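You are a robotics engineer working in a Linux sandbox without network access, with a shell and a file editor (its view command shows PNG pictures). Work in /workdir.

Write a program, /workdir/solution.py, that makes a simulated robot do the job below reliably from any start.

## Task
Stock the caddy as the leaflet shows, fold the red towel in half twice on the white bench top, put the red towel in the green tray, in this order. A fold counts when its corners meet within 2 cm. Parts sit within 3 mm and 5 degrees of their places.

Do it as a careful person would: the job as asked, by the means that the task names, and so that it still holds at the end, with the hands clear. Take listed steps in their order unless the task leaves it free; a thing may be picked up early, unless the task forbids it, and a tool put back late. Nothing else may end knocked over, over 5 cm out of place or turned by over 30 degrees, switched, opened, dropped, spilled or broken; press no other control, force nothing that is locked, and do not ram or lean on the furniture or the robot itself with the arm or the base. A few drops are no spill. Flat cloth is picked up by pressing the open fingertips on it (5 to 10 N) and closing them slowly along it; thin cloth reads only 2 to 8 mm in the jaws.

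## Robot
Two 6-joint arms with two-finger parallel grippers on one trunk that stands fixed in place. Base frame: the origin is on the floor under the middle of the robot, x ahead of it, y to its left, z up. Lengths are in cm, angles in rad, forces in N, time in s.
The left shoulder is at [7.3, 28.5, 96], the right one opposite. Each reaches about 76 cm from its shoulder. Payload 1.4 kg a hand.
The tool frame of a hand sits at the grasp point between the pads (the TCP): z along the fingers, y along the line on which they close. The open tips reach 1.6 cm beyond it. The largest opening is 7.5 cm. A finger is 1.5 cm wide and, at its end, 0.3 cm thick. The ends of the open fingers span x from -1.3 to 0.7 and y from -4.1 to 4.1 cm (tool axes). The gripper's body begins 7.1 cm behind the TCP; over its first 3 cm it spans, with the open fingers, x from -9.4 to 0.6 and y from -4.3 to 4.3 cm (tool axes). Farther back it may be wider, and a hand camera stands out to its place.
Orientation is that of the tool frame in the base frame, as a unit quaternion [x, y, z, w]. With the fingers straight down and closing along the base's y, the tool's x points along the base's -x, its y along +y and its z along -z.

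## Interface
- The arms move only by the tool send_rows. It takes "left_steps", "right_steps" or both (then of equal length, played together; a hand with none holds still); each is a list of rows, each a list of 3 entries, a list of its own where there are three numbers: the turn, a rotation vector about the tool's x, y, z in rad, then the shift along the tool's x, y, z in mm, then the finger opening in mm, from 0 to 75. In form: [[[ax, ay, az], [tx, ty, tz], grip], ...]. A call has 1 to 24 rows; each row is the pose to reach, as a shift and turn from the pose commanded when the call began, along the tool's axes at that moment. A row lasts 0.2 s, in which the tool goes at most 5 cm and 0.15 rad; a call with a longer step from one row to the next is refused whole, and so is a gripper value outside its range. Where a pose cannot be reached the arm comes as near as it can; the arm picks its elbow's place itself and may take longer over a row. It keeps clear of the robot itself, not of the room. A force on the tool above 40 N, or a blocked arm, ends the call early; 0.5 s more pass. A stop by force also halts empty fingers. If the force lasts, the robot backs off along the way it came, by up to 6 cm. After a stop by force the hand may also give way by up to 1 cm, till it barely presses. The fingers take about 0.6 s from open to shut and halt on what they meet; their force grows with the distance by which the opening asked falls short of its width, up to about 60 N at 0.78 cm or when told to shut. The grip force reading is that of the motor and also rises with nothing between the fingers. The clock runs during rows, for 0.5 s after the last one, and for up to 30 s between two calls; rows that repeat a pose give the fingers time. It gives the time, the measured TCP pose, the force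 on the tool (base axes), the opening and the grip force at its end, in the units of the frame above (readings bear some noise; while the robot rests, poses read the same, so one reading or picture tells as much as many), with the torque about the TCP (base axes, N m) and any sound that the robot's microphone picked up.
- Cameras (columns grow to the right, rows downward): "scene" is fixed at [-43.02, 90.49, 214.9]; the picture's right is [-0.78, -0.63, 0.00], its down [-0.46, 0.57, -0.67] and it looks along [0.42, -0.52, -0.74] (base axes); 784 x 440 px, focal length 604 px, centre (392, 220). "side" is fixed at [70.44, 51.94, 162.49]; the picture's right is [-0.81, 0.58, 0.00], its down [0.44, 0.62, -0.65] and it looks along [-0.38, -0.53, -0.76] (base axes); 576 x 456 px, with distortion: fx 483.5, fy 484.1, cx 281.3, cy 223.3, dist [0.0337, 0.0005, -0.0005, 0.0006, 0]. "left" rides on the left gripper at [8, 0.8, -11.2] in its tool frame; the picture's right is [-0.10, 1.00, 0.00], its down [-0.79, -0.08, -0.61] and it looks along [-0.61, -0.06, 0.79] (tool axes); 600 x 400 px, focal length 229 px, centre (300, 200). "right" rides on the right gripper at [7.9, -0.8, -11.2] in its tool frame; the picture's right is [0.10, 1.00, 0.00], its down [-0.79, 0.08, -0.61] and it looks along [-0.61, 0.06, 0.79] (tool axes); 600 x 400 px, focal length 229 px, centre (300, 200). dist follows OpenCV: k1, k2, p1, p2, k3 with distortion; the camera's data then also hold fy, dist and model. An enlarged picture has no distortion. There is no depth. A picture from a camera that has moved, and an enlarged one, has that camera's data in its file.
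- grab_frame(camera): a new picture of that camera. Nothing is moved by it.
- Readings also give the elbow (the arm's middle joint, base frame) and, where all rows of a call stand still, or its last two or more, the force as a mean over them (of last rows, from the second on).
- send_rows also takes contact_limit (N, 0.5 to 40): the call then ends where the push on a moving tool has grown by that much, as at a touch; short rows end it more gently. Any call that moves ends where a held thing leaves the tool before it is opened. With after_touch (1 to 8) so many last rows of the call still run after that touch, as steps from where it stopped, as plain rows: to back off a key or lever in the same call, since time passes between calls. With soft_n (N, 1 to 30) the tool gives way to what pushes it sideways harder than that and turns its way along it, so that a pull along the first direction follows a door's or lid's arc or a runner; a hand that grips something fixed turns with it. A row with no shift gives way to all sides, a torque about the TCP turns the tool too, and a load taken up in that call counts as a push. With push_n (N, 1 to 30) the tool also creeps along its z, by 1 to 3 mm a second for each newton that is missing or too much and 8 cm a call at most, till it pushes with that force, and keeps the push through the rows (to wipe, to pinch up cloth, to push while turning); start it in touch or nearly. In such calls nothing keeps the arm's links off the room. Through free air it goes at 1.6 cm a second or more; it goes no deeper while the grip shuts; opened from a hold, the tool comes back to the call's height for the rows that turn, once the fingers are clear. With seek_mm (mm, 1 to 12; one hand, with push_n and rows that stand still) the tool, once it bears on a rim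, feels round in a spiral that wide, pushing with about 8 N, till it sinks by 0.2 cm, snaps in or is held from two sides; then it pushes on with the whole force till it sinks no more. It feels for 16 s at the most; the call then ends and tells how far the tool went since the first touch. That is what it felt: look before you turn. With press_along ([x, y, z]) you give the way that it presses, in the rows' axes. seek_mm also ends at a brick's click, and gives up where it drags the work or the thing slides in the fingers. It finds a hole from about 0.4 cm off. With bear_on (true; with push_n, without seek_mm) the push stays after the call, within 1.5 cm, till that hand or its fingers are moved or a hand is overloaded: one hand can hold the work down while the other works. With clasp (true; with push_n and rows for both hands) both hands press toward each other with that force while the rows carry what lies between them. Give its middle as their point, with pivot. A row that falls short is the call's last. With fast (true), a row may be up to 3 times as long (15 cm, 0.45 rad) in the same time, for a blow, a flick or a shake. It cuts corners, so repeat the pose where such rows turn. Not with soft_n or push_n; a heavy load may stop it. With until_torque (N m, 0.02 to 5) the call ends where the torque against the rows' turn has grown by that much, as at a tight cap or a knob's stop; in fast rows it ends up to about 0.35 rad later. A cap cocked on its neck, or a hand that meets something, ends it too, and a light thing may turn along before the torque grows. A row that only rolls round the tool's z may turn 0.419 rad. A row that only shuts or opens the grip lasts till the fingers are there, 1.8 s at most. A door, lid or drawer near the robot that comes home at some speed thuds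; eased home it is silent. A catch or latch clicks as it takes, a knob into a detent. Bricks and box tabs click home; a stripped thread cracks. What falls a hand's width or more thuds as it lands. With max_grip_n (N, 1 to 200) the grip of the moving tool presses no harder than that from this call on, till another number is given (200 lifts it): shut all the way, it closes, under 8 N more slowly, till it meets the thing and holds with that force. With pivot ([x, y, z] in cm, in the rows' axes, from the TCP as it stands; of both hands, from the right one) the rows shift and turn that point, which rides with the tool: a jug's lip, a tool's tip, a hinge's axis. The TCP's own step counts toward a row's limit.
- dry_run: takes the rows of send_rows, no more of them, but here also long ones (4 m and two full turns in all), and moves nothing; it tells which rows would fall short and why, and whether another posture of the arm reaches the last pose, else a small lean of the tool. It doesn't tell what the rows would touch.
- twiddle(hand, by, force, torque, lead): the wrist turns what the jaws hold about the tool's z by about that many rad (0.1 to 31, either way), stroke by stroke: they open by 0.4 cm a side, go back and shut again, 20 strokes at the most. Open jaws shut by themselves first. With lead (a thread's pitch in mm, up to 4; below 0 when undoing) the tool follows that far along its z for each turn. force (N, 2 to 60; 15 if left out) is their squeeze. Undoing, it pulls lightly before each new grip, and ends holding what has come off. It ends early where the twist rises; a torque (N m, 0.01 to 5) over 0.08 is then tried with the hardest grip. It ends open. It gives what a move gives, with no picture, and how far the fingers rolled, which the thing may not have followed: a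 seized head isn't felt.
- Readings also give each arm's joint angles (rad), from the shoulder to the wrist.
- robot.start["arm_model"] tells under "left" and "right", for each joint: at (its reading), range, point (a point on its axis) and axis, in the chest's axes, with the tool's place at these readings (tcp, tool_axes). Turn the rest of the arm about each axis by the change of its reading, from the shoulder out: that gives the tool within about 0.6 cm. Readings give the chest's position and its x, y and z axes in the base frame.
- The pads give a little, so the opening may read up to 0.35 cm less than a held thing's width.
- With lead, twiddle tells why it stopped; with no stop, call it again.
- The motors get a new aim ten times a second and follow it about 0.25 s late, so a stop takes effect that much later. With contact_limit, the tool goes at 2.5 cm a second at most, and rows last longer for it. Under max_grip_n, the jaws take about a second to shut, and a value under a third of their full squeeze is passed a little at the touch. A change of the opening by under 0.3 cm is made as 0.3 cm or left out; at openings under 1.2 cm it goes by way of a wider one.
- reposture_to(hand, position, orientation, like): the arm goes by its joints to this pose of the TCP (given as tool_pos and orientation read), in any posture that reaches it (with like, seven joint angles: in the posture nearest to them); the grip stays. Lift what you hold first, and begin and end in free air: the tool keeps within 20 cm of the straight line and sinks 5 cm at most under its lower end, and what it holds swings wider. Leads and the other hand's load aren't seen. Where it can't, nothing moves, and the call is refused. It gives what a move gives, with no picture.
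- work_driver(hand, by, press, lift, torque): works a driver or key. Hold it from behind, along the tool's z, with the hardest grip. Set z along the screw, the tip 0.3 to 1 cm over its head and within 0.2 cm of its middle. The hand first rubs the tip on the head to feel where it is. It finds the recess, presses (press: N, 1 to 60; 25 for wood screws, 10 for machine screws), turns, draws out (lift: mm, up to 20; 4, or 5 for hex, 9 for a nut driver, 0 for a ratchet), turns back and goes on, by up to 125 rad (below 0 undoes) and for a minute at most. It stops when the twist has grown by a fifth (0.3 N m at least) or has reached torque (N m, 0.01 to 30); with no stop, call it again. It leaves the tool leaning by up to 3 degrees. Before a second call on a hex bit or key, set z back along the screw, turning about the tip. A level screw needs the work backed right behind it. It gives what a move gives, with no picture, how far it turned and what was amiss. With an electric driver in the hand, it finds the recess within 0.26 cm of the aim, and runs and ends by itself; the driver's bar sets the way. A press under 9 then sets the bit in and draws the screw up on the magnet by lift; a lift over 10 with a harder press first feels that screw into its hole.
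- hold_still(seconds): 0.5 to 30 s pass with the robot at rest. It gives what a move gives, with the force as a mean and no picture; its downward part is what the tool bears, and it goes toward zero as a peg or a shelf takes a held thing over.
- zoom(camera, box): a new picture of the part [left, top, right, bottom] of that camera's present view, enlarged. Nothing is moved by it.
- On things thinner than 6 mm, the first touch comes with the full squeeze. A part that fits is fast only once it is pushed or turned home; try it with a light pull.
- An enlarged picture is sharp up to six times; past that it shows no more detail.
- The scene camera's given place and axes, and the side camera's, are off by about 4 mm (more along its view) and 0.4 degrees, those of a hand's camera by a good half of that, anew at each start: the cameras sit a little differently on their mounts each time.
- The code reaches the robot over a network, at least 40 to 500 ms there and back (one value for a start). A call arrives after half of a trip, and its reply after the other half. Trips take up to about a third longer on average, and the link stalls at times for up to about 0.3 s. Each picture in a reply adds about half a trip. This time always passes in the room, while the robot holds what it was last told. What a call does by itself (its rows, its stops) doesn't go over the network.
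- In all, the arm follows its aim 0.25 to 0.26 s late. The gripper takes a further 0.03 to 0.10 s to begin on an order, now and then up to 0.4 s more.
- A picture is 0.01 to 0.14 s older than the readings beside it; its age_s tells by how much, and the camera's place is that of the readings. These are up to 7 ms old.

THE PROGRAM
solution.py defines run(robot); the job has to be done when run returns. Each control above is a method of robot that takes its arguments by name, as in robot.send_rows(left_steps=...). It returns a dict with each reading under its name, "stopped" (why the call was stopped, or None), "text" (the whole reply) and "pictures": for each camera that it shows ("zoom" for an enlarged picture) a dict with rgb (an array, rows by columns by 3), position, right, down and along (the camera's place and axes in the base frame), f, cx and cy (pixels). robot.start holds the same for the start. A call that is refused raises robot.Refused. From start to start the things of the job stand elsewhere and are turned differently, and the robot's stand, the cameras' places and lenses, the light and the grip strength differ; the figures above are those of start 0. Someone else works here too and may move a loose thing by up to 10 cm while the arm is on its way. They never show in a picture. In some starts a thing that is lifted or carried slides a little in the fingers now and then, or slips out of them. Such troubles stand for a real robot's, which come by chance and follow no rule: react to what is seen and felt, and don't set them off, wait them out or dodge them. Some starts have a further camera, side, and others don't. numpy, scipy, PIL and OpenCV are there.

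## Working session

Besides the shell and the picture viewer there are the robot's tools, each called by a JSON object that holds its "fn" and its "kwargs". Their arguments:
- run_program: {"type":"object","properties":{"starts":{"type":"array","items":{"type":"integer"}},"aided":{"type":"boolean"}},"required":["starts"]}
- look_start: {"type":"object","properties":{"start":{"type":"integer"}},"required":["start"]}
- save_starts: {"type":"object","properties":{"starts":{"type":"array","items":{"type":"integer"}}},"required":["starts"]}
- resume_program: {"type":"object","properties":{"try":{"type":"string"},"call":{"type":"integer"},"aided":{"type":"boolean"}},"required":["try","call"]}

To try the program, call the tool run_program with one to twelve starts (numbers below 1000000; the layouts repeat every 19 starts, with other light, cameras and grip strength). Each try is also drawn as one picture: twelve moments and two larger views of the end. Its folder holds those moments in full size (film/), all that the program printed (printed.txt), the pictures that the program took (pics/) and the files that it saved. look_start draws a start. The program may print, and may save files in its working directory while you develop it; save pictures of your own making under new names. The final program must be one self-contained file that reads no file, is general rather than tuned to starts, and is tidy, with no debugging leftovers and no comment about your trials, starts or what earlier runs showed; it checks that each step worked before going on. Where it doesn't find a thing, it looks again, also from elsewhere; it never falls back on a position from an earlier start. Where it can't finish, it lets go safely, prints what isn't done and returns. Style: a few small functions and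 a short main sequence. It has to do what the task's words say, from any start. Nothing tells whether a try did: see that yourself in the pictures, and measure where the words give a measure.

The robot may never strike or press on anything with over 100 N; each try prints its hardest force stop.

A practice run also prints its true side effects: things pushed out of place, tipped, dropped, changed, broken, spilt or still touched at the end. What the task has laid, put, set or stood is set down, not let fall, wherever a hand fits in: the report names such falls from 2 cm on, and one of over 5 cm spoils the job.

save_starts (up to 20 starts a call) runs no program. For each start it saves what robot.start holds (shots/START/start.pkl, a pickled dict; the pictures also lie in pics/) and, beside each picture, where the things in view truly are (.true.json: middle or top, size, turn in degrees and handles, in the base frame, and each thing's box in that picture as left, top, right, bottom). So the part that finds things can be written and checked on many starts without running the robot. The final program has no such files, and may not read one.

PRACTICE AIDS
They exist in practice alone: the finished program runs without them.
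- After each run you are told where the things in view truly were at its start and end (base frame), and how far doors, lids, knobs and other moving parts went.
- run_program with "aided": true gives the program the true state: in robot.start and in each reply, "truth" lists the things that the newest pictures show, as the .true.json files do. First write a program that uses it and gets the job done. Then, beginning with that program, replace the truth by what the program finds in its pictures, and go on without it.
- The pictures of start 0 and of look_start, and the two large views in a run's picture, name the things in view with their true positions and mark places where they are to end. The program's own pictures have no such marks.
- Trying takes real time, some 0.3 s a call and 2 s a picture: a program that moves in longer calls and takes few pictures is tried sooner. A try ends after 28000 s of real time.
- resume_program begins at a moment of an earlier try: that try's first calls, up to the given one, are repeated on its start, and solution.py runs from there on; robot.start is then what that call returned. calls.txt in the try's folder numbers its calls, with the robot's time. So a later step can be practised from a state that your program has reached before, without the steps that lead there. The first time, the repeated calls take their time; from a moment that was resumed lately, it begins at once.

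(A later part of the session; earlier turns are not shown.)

{"fn": "run_program", "kwargs": {"starts": [151,135,134,138,143,142,146,149,150,140,133,148], "aided": true}}

```text
start 151: the program ran to its end; ended at 727 s after 507 calls; force stops 0; side effects: none; picture: runs/022_start151/film.png
truly, at the start (base frame, cm): signal horn middle [35.5, -13.9, 80.2], turned 36.0 degrees; sun lotion bottle middle [28.3, -29.0, 80.0], turned -43.0 degrees; sting spray can middle [19.9, -27.5, 79.4], turned 101.0 degrees; lesson wax block middle [21.9, -47.6, 76.7], turned -13.0 degrees; lesson wax block middle [39.0, -49.3, 76.7], turned -134.0 degrees; face zinc stick middle [25.2, -20.4, 77.5], turned 116.0 degrees; face zinc stick middle [23.0, -56.3, 77.5], turned -60.0 degrees; face zinc stick middle [28.0, -41.5, 77.5], turned 35.0 degrees; face zinc stick middle [21.7, -15.3, 77.5], turned 23.0 degrees; red towel middle [34.1, 9.0, 75.9], its own corners [[22.1, 9.0, 74.3], [36.6, 13.9, 74.3], [48.4, 10.4, 76.9], [27.1, -5.3, 74.3]], 34% lying open; white bench top top [51.6, 7.0, 74.0], turned -90.0 degrees; green tray top [34.6, 43.0, 74.4], turned -90.0 degrees; lesson caddy middle [43.1, -30.5, 75.5], turned -90.0 degrees
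truly, at the end (base frame, cm): signal horn middle [49.2, -23.4, 81.0], turned 66.0 degrees; sun lotion bottle middle [49.2, -30.4, 80.8], turned -44.0 degrees; sting spray can middle [49.1, -37.4, 80.2], turned 52.0 degrees; lesson wax block middle [43.0, -25.5, 77.5], turned 90.0 degrees; lesson wax block middle [43.0, -35.4, 77.5], turned 90.0 degrees; face zinc stick middle [37.2, -22.3, 78.3], turned 106.0 degrees; face zinc stick middle [37.2, -27.7, 78.3], turned 90.0 degrees; face zinc stick middle [37.2, -33.1, 78.3], turned 135.0 degrees; face zinc stick middle [37.2, -38.7, 78.3], turned -27.0 degrees; red towel middle [35.1, 42.0, 75.6], its own corners [[25.5, 50.1, 74.7], [28.4, 48.8, 74.7], [26.2, 50.5, 76.4], [25.5, 51.0, 75.0]], 28% lying open; white bench top top [51.6, 7.0, 74.0], turned -90.0 degrees; green tray top [34.6, 43.0, 74.4], turned -90.0 degrees; green tray middle [34.6, 43.0, 76.0], turned -90.0 degrees; lesson caddy middle [43.1, -30.5, 75.5], turned -90.0 degrees
Done: the caddy is stocked and the towel lies folded in the tray.

start 135: the program ran to its end; ended at 846 s after 558 calls; force stops 1, the hardest at 40 N; side effects: none; picture: runs/022_start135/film.png
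truly, at the start (base frame, cm): signal horn middle [48.0, -41.0, 80.2], turned -2.0 degrees; sun lotion bottle middle [49.1, -34.8, 80.0], turned -102.0 degrees; sting spray can middle [47.1, -13.6, 79.4], turned 85.0 degrees; lesson wax block middle [39.2, -48.1, 76.7], turned -73.0 degrees; lesson wax block middle [39.2, -31.9, 76.7], turned -6.0 degrees; face zinc stick middle [62.1, -49.0, 77.5], turned -98.0 degrees; face zinc stick middle [55.6, -39.8, 77.5], turned -78.0 degrees; face zinc stick middle [45.9, -5.2, 77.5], turned 143.0 degrees; face zinc stick middle [49.4, -23.3, 77.5], turned 12.0 degrees; red towel middle [55.2, 14.5, 75.9], its own corners [[46.8, 23.9, 74.3], [59.9, 18.4, 74.3], [68.4, 6.9, 76.8], [41.1, 3.7, 74.3]], 37% lying open; white bench top top [71.6, 12.0, 74.0], turned -90.0 degrees; green tray top [54.6, 48.0, 74.4], turned -90.0 degrees
truly, at the end (base frame, cm): signal horn middle [69.1, -18.4, 81.0], turned -12.0 degrees; sun lotion bottle middle [69.1, -25.4, 80.8], turned -53.0 degrees; sting spray can middle [69.1, -32.5, 80.2], turned 64.0 degrees; lesson wax block middle [63.0, -20.6, 77.5], turned 90.0 degrees; lesson wax block middle [63.0, -30.6, 77.5], turned -90.0 degrees; face zinc stick middle [57.2, -17.3, 78.3], turned -18.0 degrees; face zinc stick middle [57.2, -22.8, 78.3], turned -18.0 degrees; face zinc stick middle [57.1, -28.2, 78.3], turned 163.0 degrees; face zinc stick middle [57.0, -33.6, 78.3], turned 2.0 degrees; red towel middle [54.3, 47.4, 75.6], its own corners [[45.3, 53.8, 74.7], [43.9, 54.3, 74.9], [44.2, 55.0, 76.0], [45.0, 54.6, 76.5]], 26% lying open; white bench top top [71.6, 12.0, 74.0], turned -90.0 degrees; green tray top [54.6, 48.0, 74.4], turned -90.0 degrees; green tray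 middle [54.6, 48.0, 76.0], turned -90.0 degrees
Done: the caddy is stocked and the towel lies folded in the tray.

start 134: the program ran to its end; ended at 761 s after 477 calls; force stops 0; side effects: none; picture: runs/022_start134/film.png
truly, at the start (base frame, cm): signal horn middle [31.9, -45.5, 80.2], turned -39.0 degrees; sun lotion bottle middle [21.0, -13.1, 80.0], turned 42.0 degrees; sting spray can middle [34.0, -18.1, 79.4], turned -81.0 degrees; lesson wax block middle [27.1, -26.3, 76.7], turned 146.0 degrees; lesson wax block middle [41.7, -40.7, 76.7], turned 179.0 degrees; face zinc stick middle [33.5, -11.1, 77.5], turned -97.0 degrees; face zinc stick middle [28.3, -39.0, 77.5], turned -172.0 degrees; face zinc stick middle [27.7, -13.0, 77.5], turned -64.0 degrees; face zinc stick middle [35.7, -31.1, 77.5], turned -92.0 degrees; red towel middle [42.1, 13.9, 75.9], its own corners [[30.0, 15.1, 74.3], [43.8, 19.6, 74.3], [55.7, 18.1, 77.5], [38.6, -2.9, 74.3]], 35% lying open; white bench top top [56.6, 12.0, 74.0], turned -90.0 degrees; green tray top [39.6, 48.0, 74.4], turned -90.0 degrees; lesson caddy middle [48.1, -25.5, 75.5], turned -90.0 degrees
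truly, at the end (base frame, cm): signal horn middle [54.2, -18.5, 81.0], turned 52.0 degrees; sun lotion bottle middle [54.1, -25.6, 80.8], turned 42.0 degrees; sting spray can middle [54.0, -32.5, 80.2], turned -101.0 degrees; lesson wax block middle [48.0, -20.6, 77.5], turned 90.0 degrees; lesson wax block middle [48.0, -30.5, 77.5], turned 90.0 degrees; face zinc stick middle [42.1, -17.3, 78.3], turned -86.0 degrees; face zinc stick middle [42.2, -22.9, 78.3], turned -62.0 degrees; face zinc stick middle [42.2, -28.1, 78.3], turned -54.0 degrees; face zinc stick middle [42.2, -33.5, 78.3], turned -102.0 degrees; red towel middle [41.6, 6.4, 75.3], its own corners [[47.9, 16.5, 74.3], [48.9, 16.4, 75.2], [48.9, 16.9, 76.4], [47.5, 15.2, 76.6]], 25% lying open; white bench top top [56.6, 12.0, 74.0], turned -90.0 degrees; green tray top [39.6, 48.0, 74.4], turned -90.0 degrees; green tray middle [39.6, 48.0, 76.0], turned -90.0 degrees; lesson caddy middle [48.1, -25.5, 75.5], turned -90.0 degrees
Not done: folding the towel, putting the towel in the tray; the towel is not folded.

start 138: the program ran to its end; ended at 724 s after 495 calls; force stops 0; side effects: none; picture: runs/022_start138/film.png
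truly, at the start (base frame, cm): signal horn middle [38.7, -37.9, 80.2], turned -164.0 degrees; sun lotion bottle middle [38.5, -25.9, 80.0], turned 5.0 degrees; sting spray can middle [44.7, -14.1, 79.4], turned 69.0 degrees; lesson wax block middle [30.8, -43.3, 76.7], turned 36.0 degrees; lesson wax block middle [35.2, -52.4, 76.7], turned 139.0 degrees; face zinc stick middle [49.6, -49.6, 77.5], turned -108.0 degrees; face zinc stick middle [33.3, -15.6, 77.5], turned -74.0 degrees; face zinc stick middle [27.7, -24.2, 77.5], turned 27.0 degrees; face zinc stick middle [32.7, -25.5, 77.5], turned 79.0 degrees; red towel middle [43.8, 1.0, 75.9], its own corners [[32.8, 6.3, 74.3], [47.3, 5.9, 74.3], [58.4, -0.4, 76.7], [34.2, -13.5, 74.3]], 35% lying open; white bench top top [61.6, 7.0, 74.0], turned -90.0 degrees; green tray top [44.6, 43.0, 74.4], turned -90.0 degrees; lesson caddy middle [53.1, -30.5, 75.5], turned -90.0 degrees
truly, at the end (base frame, cm): signal horn middle [59.0, -23.5, 81.0], turned -94.0 degrees; sun lotion bottle middle [59.1, -30.5, 80.8], turned -8.0 degrees; sting spray can middle [59.2, -37.4, 80.2], turned 39.0 degrees; lesson wax block middle [52.8, -25.6, 77.5], turned -90.0 degrees; lesson wax block middle [52.9, -35.4, 77.5], turned 90.0 degrees; face zinc stick middle [47.2, -22.3, 78.3], turned -38.0 degrees; face zinc stick middle [47.2, -27.7, 78.3], turned -53.0 degrees; face zinc stick middle [47.2, -33.3, 78.3], turned 26.0 degrees; face zinc stick middle [47.2, -38.7, 78.3], turned 59.0 degrees; red towel middle [44.2, 42.7, 75.6], its own corners [[35.8, 49.5, 74.7], [34.7, 50.3, 75.1], [33.8, 50.4, 75.6], [35.1, 49.8, 76.3]], 26% lying open; white bench top top [61.6, 7.0, 74.0], turned -90.0 degrees; green tray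 top [44.6, 43.0, 74.4], turned -90.0 degrees; green tray middle [44.6, 43.0, 76.0], turned -90.0 degrees; lesson caddy middle [53.1, -30.5, 75.5], turned -90.0 degrees
Done: the caddy is stocked and the towel lies folded in the tray.

start 143: the program ran to its end; ended at 684 s after 468 calls; force stops 0; side effects: none; picture: runs/022_start143/film.png
truly, at the start (base frame, cm): signal horn middle [28.8, -60.0, 80.2], turned 28.0 degrees; sun lotion bottle middle [52.1, -59.4, 80.0], turned -19.0 degrees; sting spray can middle [50.1, -20.1, 79.4], turned 22.0 degrees; lesson wax block middle [38.3, -58.1, 76.7], turned 125.0 degrees; lesson wax block middle [40.2, -19.9, 76.7], turned -178.0 degrees; face zinc stick middle [39.7, -37.2, 77.5], turned -103.0 degrees; face zinc stick middle [30.4, -12.8, 77.5], turned 3.0 degrees; face zinc stick middle [37.6, -25.9, 77.5], turned 154.0 degrees; face zinc stick middle [29.7, -37.1, 77.5], turned -138.0 degrees; red towel middle [44.1, 6.2, 75.9], its own corners [[32.1, 8.4, 74.3], [46.2, 11.6, 74.3], [58.4, 8.9, 76.7], [38.8, -9.6, 74.3]], 34% lying open; white bench top top [61.6, 2.0, 74.0], turned -90.0 degrees; green tray top [44.6, 38.0, 74.4], turned -90.0 degrees; lesson caddy middle [53.1, -35.5, 75.5], turned -90.0 degrees
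truly, at the end (base frame, cm): signal horn middle [59.2, -28.5, 81.0], turned 48.0 degrees; sun lotion bottle middle [59.2, -35.4, 80.8], turned -18.0 degrees; sting spray can middle [59.2, -42.6, 80.2], turned 2.0 degrees; lesson wax block middle [52.9, -30.5, 77.5], turned -90.0 degrees; lesson wax block middle [52.9, -40.4, 77.5], turned 90.0 degrees; face zinc stick middle [47.2, -27.3, 78.3], turned -44.0 degrees; face zinc stick middle [47.2, -32.7, 78.3], turned 13.0 degrees; face zinc stick middle [47.2, -38.3, 78.3], turned 74.0 degrees; face zinc stick middle [47.2, -43.6, 78.3], turned -128.0 degrees; red towel middle [43.9, 37.5, 75.7], its own corners [[35.3, 44.4, 74.7], [34.3, 45.1, 75.2], [33.4, 45.0, 75.8], [34.6, 44.8, 76.7]], 27% lying open; white bench top top [61.6, 2.0, 74.0], turned -90.0 degrees; green tray top [44.6, 38.0, 74.4], turned -90.0 degrees; green tray middle [44.6, 38.0, 76.0], turned -90.0 degrees; lesson caddy middle [53.1, -35.5, 75.5], turned -90.0 degrees
Done: the caddy is stocked and the towel lies folded in the tray.

start 142: the program ran to its end; ended at 517 s after 373 calls; force stops 0; side effects: none; picture: runs/022_start142/film.png
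truly, at the start (base frame, cm): signal horn middle [38.7, -54.1, 80.2], turned -73.0 degrees; sun lotion bottle middle [44.3, -31.6, 80.0], turned -82.0 degrees; sting spray can middle [50.0, -12.8, 79.4], turned 165.0 degrees; lesson wax block middle [41.9, -38.0, 76.7], turned 168.0 degrees; lesson wax block middle [31.9, -51.6, 76.7], turned 93.0 degrees; face zinc stick middle [36.2, -12.0, 77.5], turned -86.0 degrees; face zinc stick middle [34.7, -39.4, 77.5], turned 97.0 degrees; face zinc stick middle [35.2, -21.0, 77.5], turned -105.0 degrees; face zinc stick middle [44.3, -44.9, 77.5], turned 17.0 degrees; red towel middle [56.5, 1.9, 75.9], its own corners [[45.3, 7.5, 74.3], [59.9, 6.4, 74.3], [71.1, -0.8, 76.7], [46.1, -11.1, 74.9]], 34% lying open; white bench top top [66.6, 7.0, 74.0], turned -90.0 degrees; green tray top [49.6, 43.0, 74.4], turned -90.0 degrees
truly, at the end (base frame, cm): signal horn middle [64.0, -23.4, 81.0], turned -83.0 degrees; sun lotion bottle middle [64.0, -30.6, 80.8], turned -81.0 degrees; sting spray can middle [64.2, -37.5, 80.2], turned 139.0 degrees; lesson wax block middle [57.9, -25.6, 77.5], turned -90.0 degrees; lesson wax block middle [57.9, -35.4, 77.5], turned 90.0 degrees; face zinc stick middle [52.2, -22.3, 78.3], turned -56.0 degrees; face zinc stick middle [52.1, -27.7, 78.3], turned 167.0 degrees; face zinc stick middle [52.2, -33.2, 78.3], turned -75.0 degrees; face zinc stick middle [52.2, -38.6, 78.3], turned 27.0 degrees; red towel middle [72.0, 20.0, 75.3], its own corners [[66.3, 29.0, 76.8], [75.3, 29.3, 74.6], [69.0, 0.9, 74.9], [72.6, 14.5, 76.3]], 36% lying open; white bench top top [66.6, 7.0, 74.0], turned -90.0 degrees; green tray top [49.6, 43.0, 74.4], turned -90.0 degrees; green tray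 middle [49.6, 43.0, 76.0], turned -90.0 degrees; lesson caddy middle [58.1, -30.5, 75.5], turned -90.0 degrees
Not done: folding the towel, putting the towel in the tray; the towel is not folded.

start 146: the program ran to its end; ended at 545 s after 414 calls; force stops 0; side effects: none; picture: runs/022_start146/film.png
truly, at the start (base frame, cm): signal horn middle [28.4, -21.9, 80.2], turned 80.0 degrees; sun lotion bottle middle [40.6, -50.0, 80.0], turned 112.0 degrees; sting spray can middle [23.3, -49.1, 79.4], turned 105.0 degrees; lesson wax block middle [32.1, -54.2, 76.7], turned -138.0 degrees; lesson wax block middle [33.5, -30.5, 76.7], turned -112.0 degrees; face zinc stick middle [34.5, -19.9, 77.5], turned -171.0 degrees; face zinc stick middle [34.4, -43.9, 77.5], turned -170.0 degrees; face zinc stick middle [49.9, -11.2, 77.5], turned 149.0 degrees; face zinc stick middle [33.0, -13.4, 77.5], turned -106.0 degrees; red towel middle [43.4, 8.2, 75.9], its own corners [[35.5, 17.6, 74.3], [48.5, 12.0, 74.4], [56.2, 0.2, 77.5], [28.7, -2.1, 74.3]], 37% lying open; white bench top top [56.6, 7.0, 74.0], turned -90.0 degrees; green tray top [39.6, 43.0, 74.4], turned -90.0 degrees; lesson caddy middle [48.1, -30.5, 75.5], turned -90.0 degrees
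truly, at the end (base frame, cm): signal horn middle [54.1, -23.6, 81.0], turned 89.0 degrees; sun lotion bottle middle [54.2, -30.5, 80.8], turned 132.0 degrees; sting spray can middle [54.2, -37.5, 80.2], turned 177.0 degrees; lesson wax block middle [48.0, -25.6, 77.5], turned 90.0 degrees; lesson wax block middle [48.0, -35.5, 77.5], turned 90.0 degrees; face zinc stick middle [42.0, -22.4, 78.3], turned -141.0 degrees; face zinc stick middle [42.1, -27.8, 78.3], turned -90.0 degrees; face zinc stick middle [42.1, -33.2, 78.3], turned -180.0 degrees; face zinc stick middle [42.2, -38.7, 78.3], turned -146.0 degrees; red towel middle [40.8, 41.7, 76.1], its own corners [[37.7, 42.6, 74.6], [33.7, 49.3, 74.7], [31.3, 51.1, 74.7], [32.1, 50.3, 75.7]], 25% lying open; white bench top top [56.6, 7.0, 74.0], turned -90.0 degrees; green tray top [39.6, 43.0, 74.4], turned -90.0 degrees; green tray middle [39.6, 43.0, 76.0], turned -90.0 degrees; lesson caddy middle [48.1, -30.5, 75.5], turned -90.0 degrees
Done: the caddy is stocked and the towel lies folded in the tray.

start 149: the program ran to its end; ended at 724 s after 518 calls; force stops 1, the hardest at 40 N; side effects: none; picture: runs/022_start149/film.png
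truly, at the start (base frame, cm): signal horn middle [51.3, -45.5, 80.2], turned 0.0 degrees; sun lotion bottle middle [32.7, -38.0, 80.0], turned -171.0 degrees; sting spray can middle [26.2, -16.4, 79.4], turned 91.0 degrees; lesson wax block middle [27.7, -54.2, 76.7], turned 116.0 degrees; lesson wax block middle [43.6, -16.1, 76.7], turned -176.0 degrees; face zinc stick middle [27.1, -33.9, 77.5], turned -180.0 degrees; face zinc stick middle [35.8, -52.7, 77.5], turned -111.0 degrees; face zinc stick middle [41.2, -47.2, 77.5], turned -166.0 degrees; face zinc stick middle [33.7, -16.4, 77.5], turned 13.0 degrees; red towel middle [36.2, 9.1, 75.9], its own corners [[24.1, 11.3, 74.3], [38.2, 14.6, 74.3], [50.6, 11.7, 76.8], [30.8, -6.9, 74.3]], 35% lying open; white bench top top [56.6, 7.0, 74.0], turned -90.0 degrees; green tray top [39.6, 43.0, 74.4], turned -90.0 degrees; lesson caddy middle [48.1, -30.5, 75.5], turned -90.0 degrees
truly, at the end (base frame, cm): signal horn middle [54.1, -23.4, 81.0], turned 80.0 degrees; sun lotion bottle middle [54.2, -30.5, 80.8], turned -151.0 degrees; sting spray can middle [54.2, -37.4, 80.2], turned 31.0 degrees; lesson wax block middle [47.9, -25.5, 77.5], turned -90.0 degrees; lesson wax block middle [47.8, -35.5, 77.5], turned 90.0 degrees; face zinc stick middle [42.1, -22.3, 78.3], turned -80.0 degrees; face zinc stick middle [42.1, -27.7, 78.3], turned -21.0 degrees; face zinc stick middle [42.1, -33.2, 78.3], turned -87.0 degrees; face zinc stick middle [42.2, -38.7, 78.3], turned -28.0 degrees; red towel middle [38.8, 42.3, 75.7], its own corners [[30.2, 48.7, 74.7], [28.9, 49.8, 75.2], [28.1, 49.4, 75.6], [29.5, 49.6, 76.7]], 27% lying open; white bench top top [56.6, 7.0, 74.0], turned -90.0 degrees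; green tray top [39.6, 43.0, 74.4], turned -90.0 degrees; green tray middle [39.6, 43.0, 76.0], turned -90.0 degrees; lesson caddy middle [48.1, -30.5, 75.5], turned -90.0 degrees
Done: the caddy is stocked and the towel lies folded in the tray.

start 150: the program ran to its end; ended at 813 s after 581 calls; force stops 0; side effects: none; picture: runs/022_start150/film.png
truly, at the start (base frame, cm): signal horn middle [35.2, -17.7, 80.2], turned -174.0 degrees; sun lotion bottle middle [38.5, -33.1, 80.0], turned 54.0 degrees; sting spray can middle [29.7, -41.1, 79.4], turned 66.0 degrees; lesson wax block middle [31.2, -61.4, 76.7], turned -56.0 degrees; lesson wax block middle [38.1, -50.7, 76.7], turned -170.0 degrees; face zinc stick middle [31.3, -31.1, 77.5], turned 13.0 degrees; face zinc stick middle [38.9, -59.4, 77.5], turned -51.0 degrees; face zinc stick middle [41.7, -17.2, 77.5], turned -68.0 degrees; face zinc stick middle [29.2, -18.4, 77.5], turned 169.0 degrees; red towel middle [43.0, -0.4, 76.0], its own corners [[32.6, 4.9, 74.3], [47.3, 4.3, 74.3], [57.7, -2.6, 75.5], [33.1, -12.4, 74.3]], 34% lying open; white bench top top [61.6, 2.0, 74.0], turned -90.0 degrees; green tray top [44.6, 38.0, 74.4], turned -90.0 degrees
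truly, at the end (base frame, cm): signal horn middle [59.2, -28.6, 81.0], turned -134.0 degrees; sun lotion bottle middle [59.1, -35.5, 80.8], turned 53.0 degrees; sting spray can middle [59.2, -42.6, 80.2], turned 96.0 degrees; lesson wax block middle [52.9, -30.6, 77.5], turned -89.0 degrees; lesson wax block middle [53.0, -40.4, 77.5], turned 90.0 degrees; face zinc stick middle [47.1, -27.3, 78.3], turned 62.0 degrees; face zinc stick middle [47.1, -32.8, 78.3], turned 29.0 degrees; face zinc stick middle [47.2, -38.2, 78.3], turned -158.0 degrees; face zinc stick middle [47.2, -43.6, 78.3], turned 109.0 degrees; red towel middle [43.4, 37.8, 75.7], its own corners [[35.5, 44.6, 74.7], [34.0, 45.7, 74.9], [33.0, 45.5, 75.2], [33.8, 45.3, 76.5]], 26% lying open; white bench top top [61.6, 2.0, 74.0], turned -90.0 degrees; green tray top [44.6, 38.0, 74.4], turned -90.0 degrees; green tray middle [44.6, 38.0, 76.0], turned -90.0 degrees; lesson caddy middle [53.1, -35.5, 75.5], turned -90.0 degrees
Done: the caddy is stocked and the towel lies folded in the tray.

start 140: the program ran to its end; ended at 647 s after 447 calls; force stops 0; side effects: none; picture: runs/022_start140/film.png
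truly, at the start (base frame, cm): signal horn middle [27.5, -32.1, 80.2], turned -82.0 degrees; sun lotion bottle middle [25.0, -56.0, 80.0], turned 168.0 degrees; sting spray can middle [32.9, -12.7, 79.4], turned 54.0 degrees; lesson wax block middle [43.5, -47.1, 76.7], turned 180.0 degrees; lesson wax block middle [29.0, -45.0, 76.7], turned -90.0 degrees; face zinc stick middle [38.2, -56.7, 77.5], turned -64.0 degrees; face zinc stick middle [42.7, -10.5, 77.5], turned 8.0 degrees; face zinc stick middle [32.9, -36.7, 77.5], turned -6.0 degrees; face zinc stick middle [34.0, -31.5, 77.5], turned -72.0 degrees; red towel middle [37.6, 8.1, 75.9], its own corners [[25.4, 10.2, 74.3], [39.5, 13.5, 74.3], [51.8, 11.1, 76.9], [32.7, -7.9, 74.3]], 35% lying open; white bench top top [56.6, 7.0, 74.0], turned -90.0 degrees; green tray top [39.6, 43.0, 74.4], turned -90.0 degrees; lesson caddy middle [48.1, -30.5, 75.5], turned -90.0 degrees
truly, at the end (base frame, cm): signal horn middle [54.0, -23.5, 81.0], turned -62.0 degrees; sun lotion bottle middle [54.2, -30.5, 80.8], turned -102.0 degrees; sting spray can middle [54.1, -37.4, 80.2], turned 16.0 degrees; lesson wax block middle [47.9, -25.6, 77.5], turned 90.0 degrees; lesson wax block middle [48.0, -35.5, 77.5], turned -90.0 degrees; face zinc stick middle [42.2, -22.3, 78.3], turned 85.0 degrees; face zinc stick middle [42.1, -27.7, 78.3], turned 26.0 degrees; face zinc stick middle [42.1, -33.1, 78.3], turned 54.0 degrees; face zinc stick middle [42.2, -38.6, 78.3], turned -122.0 degrees; red towel middle [38.7, 42.5, 75.7], its own corners [[29.7, 50.5, 75.1], [30.5, 49.8, 74.7], [29.2, 50.0, 76.4], [28.3, 50.2, 75.8]], 26% lying open; white bench top top [56.6, 7.0, 74.0], turned -90.0 degrees; green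 tray top [39.6, 43.0, 74.4], turned -90.0 degrees; green tray middle [39.6, 43.0, 76.0], turned -90.0 degrees; lesson caddy middle [48.1, -30.5, 75.5], turned -90.0 degrees
Done: the caddy is stocked and the towel lies folded in the tray.

start 133: the program ran to its end; ended at 688 s after 455 calls; force stops 0; side effects: none; picture: runs/022_start133/film.png
truly, at the start (base frame, cm): signal horn middle [30.0, -32.8, 80.2], turned 179.0 degrees; sun lotion bottle middle [25.6, -50.3, 80.0], turned -160.0 degrees; sting spray can middle [26.9, -41.4, 79.4], turned -7.0 degrees; lesson wax block middle [27.7, -61.5, 76.7], turned -65.0 degrees; lesson wax block middle [34.0, -41.8, 76.7], turned 98.0 degrees; face zinc stick middle [46.4, -61.5, 77.5], turned 45.0 degrees; face zinc stick middle [42.3, -55.6, 77.5], turned -101.0 degrees; face zinc stick middle [32.7, -23.3, 77.5], turned 30.0 degrees; face zinc stick middle [28.1, -11.9, 77.5], turned -30.0 degrees; red towel middle [45.8, -2.7, 75.9], its own corners [[34.5, 2.8, 74.3], [49.3, 1.8, 74.3], [60.0, -5.5, 77.5], [35.0, -15.9, 74.3]], 35% lying open; white bench top top [56.6, -3.0, 74.0], turned -90.0 degrees; green tray top [39.6, 33.0, 74.4], turned -90.0 degrees; green tray middle [39.6, 33.0, 76.0], turned -90.0 degrees; lesson caddy middle [48.1, -40.5, 75.5], turned -90.0 degrees
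truly, at the end (base frame, cm): signal horn middle [54.2, -33.4, 81.0], turned -111.0 degrees; sun lotion bottle middle [54.2, -40.4, 80.8], turned -127.0 degrees; sting spray can middle [54.2, -47.5, 80.2], turned 44.0 degrees; lesson wax block middle [48.0, -35.6, 77.5], turned -90.0 degrees; lesson wax block middle [47.9, -45.5, 77.5], turned 90.0 degrees; face zinc stick middle [42.1, -32.3, 78.3], turned 145.0 degrees; face zinc stick middle [42.2, -37.9, 78.3], turned -140.0 degrees; face zinc stick middle [42.2, -43.3, 78.3], turned -49.0 degrees; face zinc stick middle [42.2, -48.5, 78.3], turned -100.0 degrees; red towel middle [38.7, 32.1, 75.6], its own corners [[30.9, 39.1, 74.7], [29.1, 40.0, 74.7], [28.9, 40.6, 75.5], [29.8, 40.1, 76.2]], 27% lying open; white bench top top [56.6, -3.0, 74.0], turned -90.0 degrees; green tray top [39.6, 33.0, 74.4], turned -90.0 degrees; green tray middle [39.6, 33.0, 76.0], turned -90.0 degrees; lesson caddy middle [48.1, -40.5, 75.5], turned -90.0 degrees
Done: the caddy is stocked and the towel lies folded in the tray.

start 148: the program ran to its end; ended at 710 s after 480 calls; force stops 0; side effects: none; picture: runs/022_start148/film.png
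truly, at the start (base frame, cm): signal horn middle [57.0, -63.2, 80.2], turned -17.0 degrees; sun lotion bottle middle [35.2, -32.7, 80.0], turned -14.0 degrees; sting spray can middle [35.6, -14.5, 79.4], turned 152.0 degrees; lesson wax block middle [36.3, -60.8, 76.7], turned 34.0 degrees; lesson wax block middle [36.0, -50.8, 76.7], turned 144.0 degrees; face zinc stick middle [39.8, -26.4, 77.5], turned 78.0 degrees; face zinc stick middle [45.7, -47.6, 77.5], turned -92.0 degrees; face zinc stick middle [54.3, -21.0, 77.5], turned 85.0 degrees; face zinc stick middle [38.8, -39.4, 77.5], turned 140.0 degrees; red towel middle [53.0, 1.1, 75.9], its own corners [[43.6, 9.2, 74.3], [57.8, 4.8, 74.5], [66.7, -5.2, 76.5], [40.0, -9.5, 74.3]], 36% lying open; white bench top top [66.6, -3.0, 74.0], turned -90.0 degrees; green tray top [49.6, 33.0, 74.4], turned -90.0 degrees
truly, at the end (base frame, cm): signal horn middle [64.2, -33.4, 81.0], turned -27.0 degrees; sun lotion bottle middle [64.2, -40.6, 80.8], turned -23.0 degrees; sting spray can middle [64.1, -47.5, 80.2], turned 102.0 degrees; lesson wax block middle [58.0, -35.6, 77.5], turned -90.0 degrees; lesson wax block middle [57.9, -45.6, 77.5], turned -90.0 degrees; face zinc stick middle [52.1, -32.4, 78.3], turned 118.0 degrees; face zinc stick middle [52.2, -37.8, 78.3], turned -22.0 degrees; face zinc stick middle [52.2, -43.1, 78.3], turned 15.0 degrees; face zinc stick middle [52.2, -48.6, 78.3], turned 140.0 degrees; red towel middle [49.6, 32.3, 75.6], its own corners [[40.9, 38.7, 74.7], [39.6, 39.4, 75.1], [39.3, 39.9, 75.7], [40.4, 40.0, 76.4]], 27% lying open; white bench top top [66.6, -3.0, 74.0], turned -90.0 degrees; green tray top [49.6, 33.0, 74.4], turned -90.0 degrees; green tray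 middle [49.6, 33.0, 76.0], turned -90.0 degrees; lesson caddy middle [58.1, -40.5, 75.5], turned -90.0 degrees
Done: the caddy is stocked and the towel lies folded in the tray.
```

```bash
cd /workdir && for d in runs/022_*; do echo "== $d"; grep -E "\] (layout|F1|F1b|F2|R |END|FAIL|STOP|  rolled)" $d/log.txt | sed -E 's/ w [0-9.]+ [0-9.]+ .*//; s/^\[([0-9]+)[^]]*\]/\1/; s/F1 \{.*\}/F1/; s/layout ([0-9]+) .*grip.: ([0-9.]+).*/L\1 grip \2/' | cut -c1-170; done
```

```text
== runs/022_start133
38 L0 grip 5.0
505 F1 [ 1.1 -0.2  0.6] [ 1.2 -0.3 -0.1]
517   rolled [-0.12 -0.17  0.  ] [-0.09  0.15 -0.01] 3.4 5.3
521 F1b 1.0 [ 1.1 -0.2  0.7] [ 1.1 -0.3  0. ]
557 F2 1.8 (-0.6 0.4 0.3) (0.4 0.1 1.0) (0.6 0.5 2.2) (-0.3 -1.1 2.4) dT [ 0.25 -0.55]
597 R 1.9 (0, -45) (-0.4 -0.8 0.3) (0.1 0.3 0.9) (0.4 0.9 1.5) (-0.1 -0.5 2.0) yaw -89.6 [16.08 21.4 ]
634 R 2.5 (-25, -28) (-0.4 -1.2 0.3) (0.2 0.2 0.6) (0.4 1.1 1.2) (-0.2 -0.1 2.0) yaw 88.8 [16.12 22.36]
686 END 2.5 (1.2 -0.8 0.7) (-0.6 0.0 0.7) (-0.8 0.6 1.5) (0.1 0.2 2.2) K [-10.08   6.85]
== runs/022_start134
39 L1 grip 5.0
531 FAIL spread the fingers hold no cloth
566 FAIL spread the fingers hold no cloth
611 FAIL spread the fingers hold no cloth
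645 FAIL spread the fingers hold no cloth
698 F1 [ 1.1 -0.1  1. ] [1.5 0.2 0. ]
711   rolled [-0.09 -0.03  0.14] [-0.18  0.17 -0.03] 2.4 8.2
715 F1b 1.5 [ 1.  -0.1  1. ] [1.5 0.2 0. ]
756 F2 2.2 (-0.4 0.2 0.3) (0.6 0.2 1.2) (0.6 0.7 2.4) (-0.8 -1.1 2.6) dT [-0.2 -0.4]
== runs/022_start135
44 L2 grip 7.3
502 STOP stopped in row 3 (left hand): the held thing left the tool; the commanded pose is now the measured one
571 STOP stopped in row 6 (left hand): the force on the tool passed its limit at 40 N (the readings are from after the 
650 F1 [ 0.9 -0.3  1. ] [1.3 0.  0. ]
661   rolled [-0.03 -0.01  0.01] [-0.14  0.18  0.03] 3.2 2.6
665 F1b 1.0 [ 0.9 -0.3  1. ] [ 1.2 -0.1  0. ]
689 FAIL fold_strip the fingers do not hold all layers
722 F2 2.1 (-0.5 0.3 0.3) (0.4 0.1 1.1) (0.8 0.5 2.2) (-0.8 -0.9 2.0) dT [ 0.05 -0.4 ]
761 R 1.9 (0, -28) (-0.5 -0.1 0.3) (0.0 0.4 0.9) (0.7 0.7 1.8) (-0.3 -0.9 2.1) yaw -82.5 [15.89 21.75]
797 R 1.5 (0, -28) (-0.5 -0.4 0.3) (0.1 0.3 0.9) (0.5 0.7 1.7) (-0.2 -0.6 2.1) yaw -84.8 [16.02 21.61]
844 END 1.6 (0.7 -0.6 0.7) (-0.7 -0.1 0.9) (-0.4 0.6 2.0) (0.4 0.2 2.5) K [-10.17   6.32]
== runs/022_start138
37 L5 grip 7.3
442 STOP stopped in row 2 (left hand): the held thing left the tool; the commanded pose is now the measured one
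451 FAIL spread the fingers hold no cloth
561 F1 [ 1.2 -0.5  1. ] [ 1.5 -0.   0. ]
595 F2 1.8 (-0.6 0.1 0.3) (0.6 -0.4 1.1) (0.6 0.9 1.9) (-0.6 -0.5 2.1) dT [0.   0.35]
631 R 2.0 (0, -28) (-0.6 -0.3 0.3) (0.4 -0.1 1.0) (0.6 1.0 1.6) (-0.4 -0.6 2.1) yaw -90.0 [15.84 21.84]
676 R 2.1 (0, -28) (-0.5 -0.8 0.3) (0.4 0.1 0.8) (0.4 1.1 1.5) (-0.4 -0.3 2.0) yaw -87.3 [16.09 21.83]
722 END 2.2 (0.9 -0.5 0.7) (-0.1 0.3 1.1) (-1.0 0.4 1.6) (0.2 -0.2 2.3) K [-9.57  7.11]
== runs/022_start140
31 L7 grip 7.3
499 F1 [-2.5 -1.4 -1.3] [-0.8  0.2 -0.6]
532 F2 1.9 (0.8 -0.1 0.8) (-0.3 0.2 0.3) (-0.5 -0.9 2.1) (0.0 0.9 1.9) dT [-0.5  -0.05]
566 R 1.8 (0, -45) (0.4 -0.6 0.8) (-0.3 -0.4 0.3) (-0.3 -0.2 2.1) (0.1 1.2 1.7) yaw 87.7 [16.4  21.62]
600 R 2.3 (-25, -28) (0.4 -0.9 0.7) (-0.4 -0.6 0.3) (-0.2 0.1 2.1) (0.2 1.4 1.3) yaw 86.8 [16.38 21.83]
646 END 2.2 (0.3 0.4 1.1) (1.1 -0.3 0.7) (-0.2 -0.1 2.4) (-1.1 0.1 1.8) K [-10.1    7.17]
== runs/022_start142
35 L9 grip 7.3
480 STOP stopped in row 15 (right hand): the held thing left the tool; the commanded pose is now the measured one
480 FAIL spread stopped in row 15 (right hand): the held thing left the tool; the commanded pose is now the measured one
499 FAIL spread [65. 18.] is out of the right hand's reach
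501 FAIL spread [65. 17.] is out of the right hand's reach
506 FAIL spread [65. 17.] is out of the right hand's reach
507 FAIL spread [65. 17.] is out of the right hand's reach
511 FAIL spread [65. 17.] is out of the right hand's reach
513 FAIL spread [65. 17.] is out of the right hand's reach
== runs/022_start143
38 L10 grip 5.0
512 F1 [ 0.9 -0.5  0.9] [ 0.7 -0.1  0.4]
523   rolled [-0.07 -0.11 -0.01] [-0.1   0.12  0.03] 4.1 4.7
527 F1b 1.0 [ 0.8 -0.4  0.9] [ 0.6 -0.1  0.4]
562 F2 1.7 (-0.4 0.2 0.3) (0.5 -0.2 1.1) (0.2 0.8 2.2) (-0.4 -0.8 2.5) dT [-0.15 -0.  ]
599 R 1.8 (-25, -28) (-0.8 -0.3 0.3) (0.4 0.0 0.9) (0.4 1.0 1.6) (-0.1 -0.7 2.5) yaw -89.6 [15.84 21.38]
634 R 1.7 (0, -45) (-0.5 -0.6 0.3) (0.3 0.3 0.9) (0.4 0.8 1.5) (-0.1 -0.5 2.3) yaw 87.7 [15.81 21.86]
682 END 2.0 (0.9 -0.4 0.7) (-0.1 0.3 1.2) (-1.0 0.2 1.8) (0.2 -0.0 2.7) K [-10.33   6.74]
== runs/022_start146
30 L13 grip 5.0
326 STOP stopped in row 2 (left hand): the held thing left the tool; the commanded pose is now the measured one
389 F1 [ 1.1 -0.5  0.9] [ 1.2 -0.2  0. ]
421 F2 2.4 (-0.8 0.7 0.3) (0.3 0.3 1.0) (0.8 0.6 1.8) (-0.3 -1.5 2.9) dT [ 0.5  -0.95]
456 R 2.7 (-25, -28) (-1.2 0.6 0.3) (-0.3 0.9 1.0) (1.3 0.1 1.3) (0.3 -1.6 2.6) yaw -90.0 [16.32 21.6 ]
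492 R 3.0 (0, -45) (-1.4 -0.6 0.3) (-0.2 0.1 0.3) (1.3 0.7 0.5) (0.2 -0.3 2.2) yaw -87.4 [16.77 20.41]
544 END 10.6 (4.0 -5.7 0.6) (0.0 1.0 0.7) (-2.4 2.8 0.7) (-1.6 2.0 1.7) K [-5.85  5.35]
== runs/022_start148
40 L15 grip 7.3
533 F1 [ 0.5 -0.5  0.8] [ 1.4  0.  -0.1]
544   rolled [-0.1  -0.22  0.02] [-0.1   0.18  0.01] 4.5 5.7
548 F1b 1.5 [ 0.6 -0.4  0.8] [1.3 0.  0. ]
583 F2 1.5 (-0.3 0.3 0.3) (0.3 -0.1 1.0) (0.4 0.6 2.1) (-0.3 -0.8 2.2) dT [ 0.05 -0.2 ]
622 R 2.1 (0, -45) (-0.6 -0.8 0.3) (0.0 -0.0 0.9) (0.5 1.0 1.6) (0.0 -0.1 2.1) yaw -89.6 [15.81 22.52]
659 R 1.6 (-25, -28) (-0.7 -0.5 0.3) (-0.1 0.4 0.8) (0.5 0.5 1.5) (0.3 -0.5 2.1) yaw 88.7 [16.   22.66]
708 END 2.0 (0.9 -0.8 0.7) (-0.4 -0.1 1.1) (-0.8 0.4 1.7) (0.3 0.5 2.4) K [-9.76  6.37]
== runs/022_start149
30 L16 grip 7.3
412 STOP stopped in row 5 (right hand): the held thing left the tool; the commanded pose is now the measured one
448 STOP stopped in row 11 (right hand): the held thing left the tool; the commanded pose is now the measured one
448 FAIL spread stopped in row 11 (right hand): the held thing left the tool; the commanded pose is now the measured one
492 STOP stopped in row 3 (left hand): the force on the tool passed its limit at 40 N (the readings are from after the 
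565 F1 [ 1.3 -0.4  1.2] [ 0.7 -0.1  0.6]
575   rolled [-0.04 -0.02  0.03] [-0.14  0.15 -0.03] 3.8 4.2
579 F1b 1.0 [ 1.3 -0.3  1.2] [ 0.7 -0.   0.6]
612 F2 1.8 (-0.6 0.2 0.3) (0.7 -0.2 1.2) (0.2 0.9 1.8) (-0.3 -0.9 2.5) dT [-0.1  0. ]
646 R 1.6 (-25, -28) (-0.9 -0.1 0.3) (0.7 -0.1 1.0) (0.3 0.9 1.5) (-0.1 -0.6 2.4) yaw 86.6 [15.74 21.9 ]
680 R 4.0 (0, -45) (-1.2 -2.1 0.3) (0.8 0.4 2.0) (0.4 1.6 2.5) (0.0 0.2 3.8) yaw 86.5 [16.37 21.56]
723 END 2.2 (1.0 -0.7 0.7) (-0.3 0.4 1.2) (-1.1 0.0 1.6) (0.3 0.2 2.7) K [-10.21   6.51]
== runs/022_start150
42 L17 grip 5.0
446 STOP stopped in row 7 (left hand): the held thing left the tool; the commanded pose is now the measured one
469 F1 [ 0.5 -0.8  0.9] [ 3.5 -5.1  2. ]
480   rolled [-0.16 -0.2   0.07] [-0.18  0.19  0.08] 0.6 11.3
484 F1b 1.5 [ 0.5 -0.9  0.9] [-1.  -2.5  0. ]
618 STOP stopped in row 7 (left hand): the held thing left the tool; the commanded pose is now the measured one
640 F1 [ 1.1 -0.5  1.1] [ 1.2 -0.1  0.4]
650   rolled [-0.11 -0.19  0.02] [-0.16  0.21  0.01] 5.0 5.7
654 F1b 1.5 [ 0.9 -0.4  1.1] [ 1.1 -0.1  0.4]
687 F2 2.0 (-0.5 0.2 0.3) (0.5 -0.3 1.1) (0.4 0.9 2.0) (-0.5 -0.8 2.5) dT [-0.05  0.1 ]
728 R 2.3 (0, -45) (-0.3 -0.9 0.3) (0.4 -0.7 0.9) (0.1 1.4 1.0) (-0.3 0.1 2.0) yaw 87.6 [16.4  21.05]
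762 R 2.5 (-25, -28) (-0.3 -1.2 0.3) (0.3 -0.1 0.7) (0.2 1.2 1.1) (-0.3 0.1 2.2) yaw 88.0 [16.03 22.54]
812 END 2.7 (1.4 -0.7 0.7) (-0.1 0.4 0.9) (-1.1 0.2 1.2) (-0.3 0.0 2.5) K [-10.43   7.34]
== runs/022_start151
36 L18 grip 5.0
380 STOP stopped in row 23 (right hand): the held thing left the tool; the commanded pose is now the measured one
380 FAIL spread stopped in row 23 (right hand): the held thing left the tool; the commanded pose is now the measured one
575 F1 [-1.5 -0.5 -0.5] [-0.7 -0.2 -1.2]
608 F2 2.1 (0.7 0.0 0.6) (-0.7 -0.6 0.3) (-0.3 -0.7 2.7) (0.3 1.2 1.5) dT [-0.    0.55]
644 R 3.5 (0, -28) (0.1 0.8 0.3) (-1.5 -1.5 0.3) (0.5 -0.6 2.3) (0.8 1.2 0.7) yaw -90.0 [16.8  22.68]
679 R 4.4 (0, -28) (-0.0 1.3 0.3) (-1.2 -2.5 0.3) (0.4 -0.3 2.1) (0.8 1.5 0.7) yaw 88.4 [16.93 23.22]
726 END 3.6 (-0.9 -0.0 0.7) (2.0 -1.3 0.7) (-0.2 0.4 2.4) (-0.9 0.9 1.0) K [-8.38  6.99]
```

```bash
cd /workdir && for s in 134 142; do echo "== $s"; sed -n '/STOCKED/,/fold_open/p' runs/022_start$s/log.txt | grep -vE "TRAY|EDGE|prepinch" | sed -E 's/^\[([0-9]+) [0-9]+ (p[0-9]+)\]/\1 \2/' | cut -c1-190 | head -52; done
```

```text
== 134
414 p65 STOCKED
428 p72 SEE area 435 [23.67 26.17] yaw 25.7 [44.   13.42] True flat False [26.0, 15.8] far [14.24 -1.86] [ -3.3  -12.64]
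428 p72 > spread
433 p73   aim [4] (3, array([0.62, 1.37]))
441 p73   press right 0.8/1 | 0.4/5 | 0.4/6 | 0.3/6 | 0.3/11
451 p73   pinched w 7.51 0.34 28.4 15.2 74.3 | 42.1 19.7 74.3 | 54.9 17.1 77.4 | 36.7 -1.9 76.8 0.34 79.8 tips [37.2 -1.2 75.8]
453 p73   carried w 7.51 0.34 28.4 15.3 74.3 | 42.1 19.7 74.3 | 58.0 12.4 74.3 | 40.7 -9.2 82.0 0.39 82.0 tips [41.3 -8.6 81. ]
457 p74   aim [16] (0, array([ 0.9, -0.1]))
464 p74   press left 1.0/0 | 0.2/2 | -0.0/5 | -0.2/12
475 p74   pinched w 0.41 0.34 27.7 15.2 77.7 | 42.0 19.6 74.5 | 58.0 12.4 74.3 | 40.8 -9.2 82.1 0.39 82.1 tips [28.7 15.2 76.7] [41.4 -8.6 81. ]
479 p74   carried w 0.37 0.31 33.7 28.6 106.0 | 35.2 31.7 84.2 | 36.0 -4.1 78.5 | 34.3 -5.3 106.0 0.24 108.4 tips [ 35.   28.  105.1] [ 35.2  -4.4 105.1]
493 p74   carried w 0.34 0.31 24.2 30.7 76.5 | 49.9 35.2 74.8 | 52.4 -6.6 74.3 | 24.1 -7.6 76.3 0.9 78.1 tips [24.6 30.2 75.6] [24.5 -7.  75.2]
504 p74 <spread w 3.03 2.96 23.4 32.4 74.4 | 49.9 35.2 74.8 | 52.5 -6.5 74.3 | 23.5 -8.1 74.8 0.96 76.7 tips [22.8 30.1 96.2] [22.6 -7.1 96.2]
508 p78 SEE area 1163 [30.39 41.74] yaw -86.6 [37.29 13.81] True flat False [26.4, 29.1] far [-0.05  0.15] [-0.04  0.44]
508 p78 > spread
517 p79   aim [12] (2, array([-0.29,  1.64]))
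525 p79   press right 2.5/3 | 2.1/7 | 1.8/4 | 1.7/7 | 1.4/8
531 p79 FAIL spread the fingers hold no cloth w 7.51 0.0 23.4 32.4 74.4 | 49.9 35.2 74.8 | 52.5 -6.5 74.3 | 23.5 -8.1 74.8 0.96 76.7 tips [52.4 -5.  76.2]
543 p83 SEE area 1163 [30.52 41.81] yaw -86.5 [37.25 13.84] True flat False [26.6, 29.0] far [-0.    0.24] [-0.12  0.41]
543 p83 > spread
552 p84   aim [12] (2, array([-0.37,  1.49]))
561 p84   press right 2.5/6 | 2.3/7 | 2.2/9 | 2.0/9 | 1.8/12
566 p84 FAIL spread the fingers hold no cloth w 7.51 0.0 23.4 32.4 74.4 | 49.9 35.2 74.8 | 52.5 -6.5 74.3 | 23.5 -8.1 74.8 0.96 76.7 tips [52.4 -5.9 76.7]
578 p88 SEE area 1160 [30.5  41.56] yaw -86.5 [37.29 13.76] True flat False [26.4, 29.0] far [ 0.06 -0.03] [-0.18  0.38]
578 p88 > spread
592 p89   aim [12] (2, array([-0.42,  1.46]))
600 p89   press right 1.8/4 | 1.6/6 | 1.4/6 | 1.1/6 | 0.5/9
611 p89 FAIL spread the fingers hold no cloth w 7.51 0.0 23.4 32.4 74.4 | 49.9 35.2 74.8 | 53.0 -6.1 74.3 | 24.0 -8.4 74.7 0.97 76.7 tips [52.2 -4.9 75.4]
623 p93 SEE area 1176 [30.34 41.65] yaw -85.9 [37.44 13.86] True flat False [26.3, 29.0] far [-0.03  0.3 ] [-0.04  0.43]
623 p93 > spread
632 p94   aim [15] (2, array([-0.43,  1.49]))
640 p94   press right 2.7/6 | 2.2/7 | 2.1/8 | 1.9/8 | 1.5/9
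645 p94 FAIL spread the fingers hold no cloth w 7.51 0.0 23.4 32.4 74.4 | 49.9 35.2 74.8 | 53.0 -6.1 74.3 | 24.0 -8.4 74.7 0.97 76.7 tips [52.7 -5.1 76.3]
658 p98 SEE area 1174 [30.42 41.57] yaw -85.8 [37.35 13.76] True flat False [26.4, 29.2] far [0.05 0.15] [-0.09  0.4 ]
658 p98 > fold_open
== 142
404 p60 STOCKED
418 p69 SEE area 438 [23.48 27.51] yaw 2.3 [59.5   0.21] True flat False [20.2, 24.8] far [5.42 1.85] [-1.21 -3.53]
418 p69 > spread
424 p70   aim [5] (3, array([0.93, 0.86]))
430 p70   press right 0.8/2 | 0.3/2 | 0.2/4 | 0.1/8 | 0.1/9
445 p70   pinched w 7.49 0.3 45.7 7.5 74.3 | 60.3 6.5 74.3 | 71.4 -2.5 76.9 | 45.7 -11.8 75.5 0.35 79.5 tips [ 46.8 -10.5  75.6]
447 p70   carried w 7.49 0.3 45.7 7.5 74.3 | 60.3 6.5 74.3 | 71.9 -6.5 74.3 | 47.0 -19.7 80.1 0.38 81.2 tips [ 48.3 -19.   81.1]
452 p71   aim [22] (0, array([ 0.79, -0.7 ]))
459 p71   press left 1.1/2 | 0.2/0 | -0.1/2 | -0.1/6 | -0.2/9
469 p71   pinched w 0.34 0.27 45.5 8.0 76.6 | 60.2 6.5 74.3 | 71.9 -6.5 74.3 | 47.4 -19.5 79.7 0.39 81.1 tips [46.2  7.1 76. ] [ 48.3 -19.1  81.1]
473 p71   carried w 0.34 0.27 40.5 23.8 105.7 | 38.0 25.4 78.8 | 43.7 -13.7 75.4 | 40.4 -10.5 103.3 0.22 105.7 tips [ 41.2  22.9 105. ] [ 41.3  -9.6 104.8]
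480 p71 STOP stopped in row 15 (right hand): the held thing left the tool; the commanded pose is now the measured one
480 p71 FAIL spread stopped in row 15 (right hand): the held thing left the tool; the commanded pose is now the measured one w 0.3 0.0 67.3 25.9 103.1 | 71.9 30.7 77.7 | 69.4 1.0 74.9 | 73.1
499 p75 SEE area 470 [19.93 34.55] yaw 78.7 [72.28 18.64] True flat False [13.6, 10.5] far [2.48 5.28] [10.14  3.07]
499 p75 > spread
499 p75 FAIL spread [65. 18.] is out of the right hand's reach w 7.49 7.49 66.7 29.1 76.8 | 75.7 29.4 74.6 | 69.4 1.0 74.9 | 73.0 14.6 76.3 0.36 79.2 tips [ 41.7   1.5 101.4]
501 p77 SEE area 484 [20.43 34.64] yaw 80.6 [72.27 18.4 ] True flat False [13.4, 10.5] far [2.19 5.48] [10.69  2.56]
501 p77 > spread
501 p77 FAIL spread [65. 17.] is out of the right hand's reach w 7.49 7.49 66.7 29.1 76.8 | 75.7 29.4 74.6 | 69.4 1.0 74.9 | 73.0 14.6 76.3 0.36 79.2 tips [ 41.8   1.4 101.7]
506 p79 SEE area 481 [20.34 34.6 ] yaw 80.7 [72.21 18.4 ] True flat False [13.8, 10.4] far [2.3  5.24] [10.68  2.55]
506 p79 > spread
506 p79 FAIL spread [65. 17.] is out of the right hand's reach w 7.49 7.49 66.7 29.1 76.8 | 75.7 29.4 74.6 | 69.4 1.0 74.9 | 73.0 14.6 76.3 0.36 79.2 tips [ 41.8   0.8 101.6]
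507 p81 SEE area 479 [20.32 34.37] yaw 80.5 [72.28 18.49] True flat False [13.8, 10.4] far [2.6  4.89] [10.62  2.68]
507 p81 > spread
507 p81 FAIL spread [65. 17.] is out of the right hand's reach w 7.49 7.49 66.7 29.1 76.8 | 75.7 29.4 74.6 | 69.4 1.0 74.9 | 73.0 14.6 76.3 0.36 79.2 tips [ 41.8   0.9 101.7]
511 p83 SEE area 478 [20.36 34.52] yaw 80.6 [72.21 18.4 ] True flat False [13.5, 10.8] far [2.31 5.1 ] [10.69  2.65]
511 p83 > spread
511 p83 FAIL spread [65. 17.] is out of the right hand's reach w 7.49 7.49 66.7 29.1 76.8 | 75.7 29.4 74.6 | 69.4 1.0 74.9 | 73.0 14.6 76.3 0.36 79.2 tips [ 41.8   1.1 102. ]
513 p85 SEE area 478 [20.38 34.3 ] yaw 80.3 [72.3  18.43] True flat False [13.5, 10.6] far [2.24 5.13] [10.62  2.68]
513 p85 > spread
513 p85 FAIL spread [65. 17.] is out of the right hand's reach w 7.49 7.49 66.7 29.1 76.8 | 75.7 29.4 74.6 | 69.4 1.0 74.9 | 73.0 14.6 76.3 0.36 79.2 tips [ 41.8   1.  101.5]
513 p85 DONE
```

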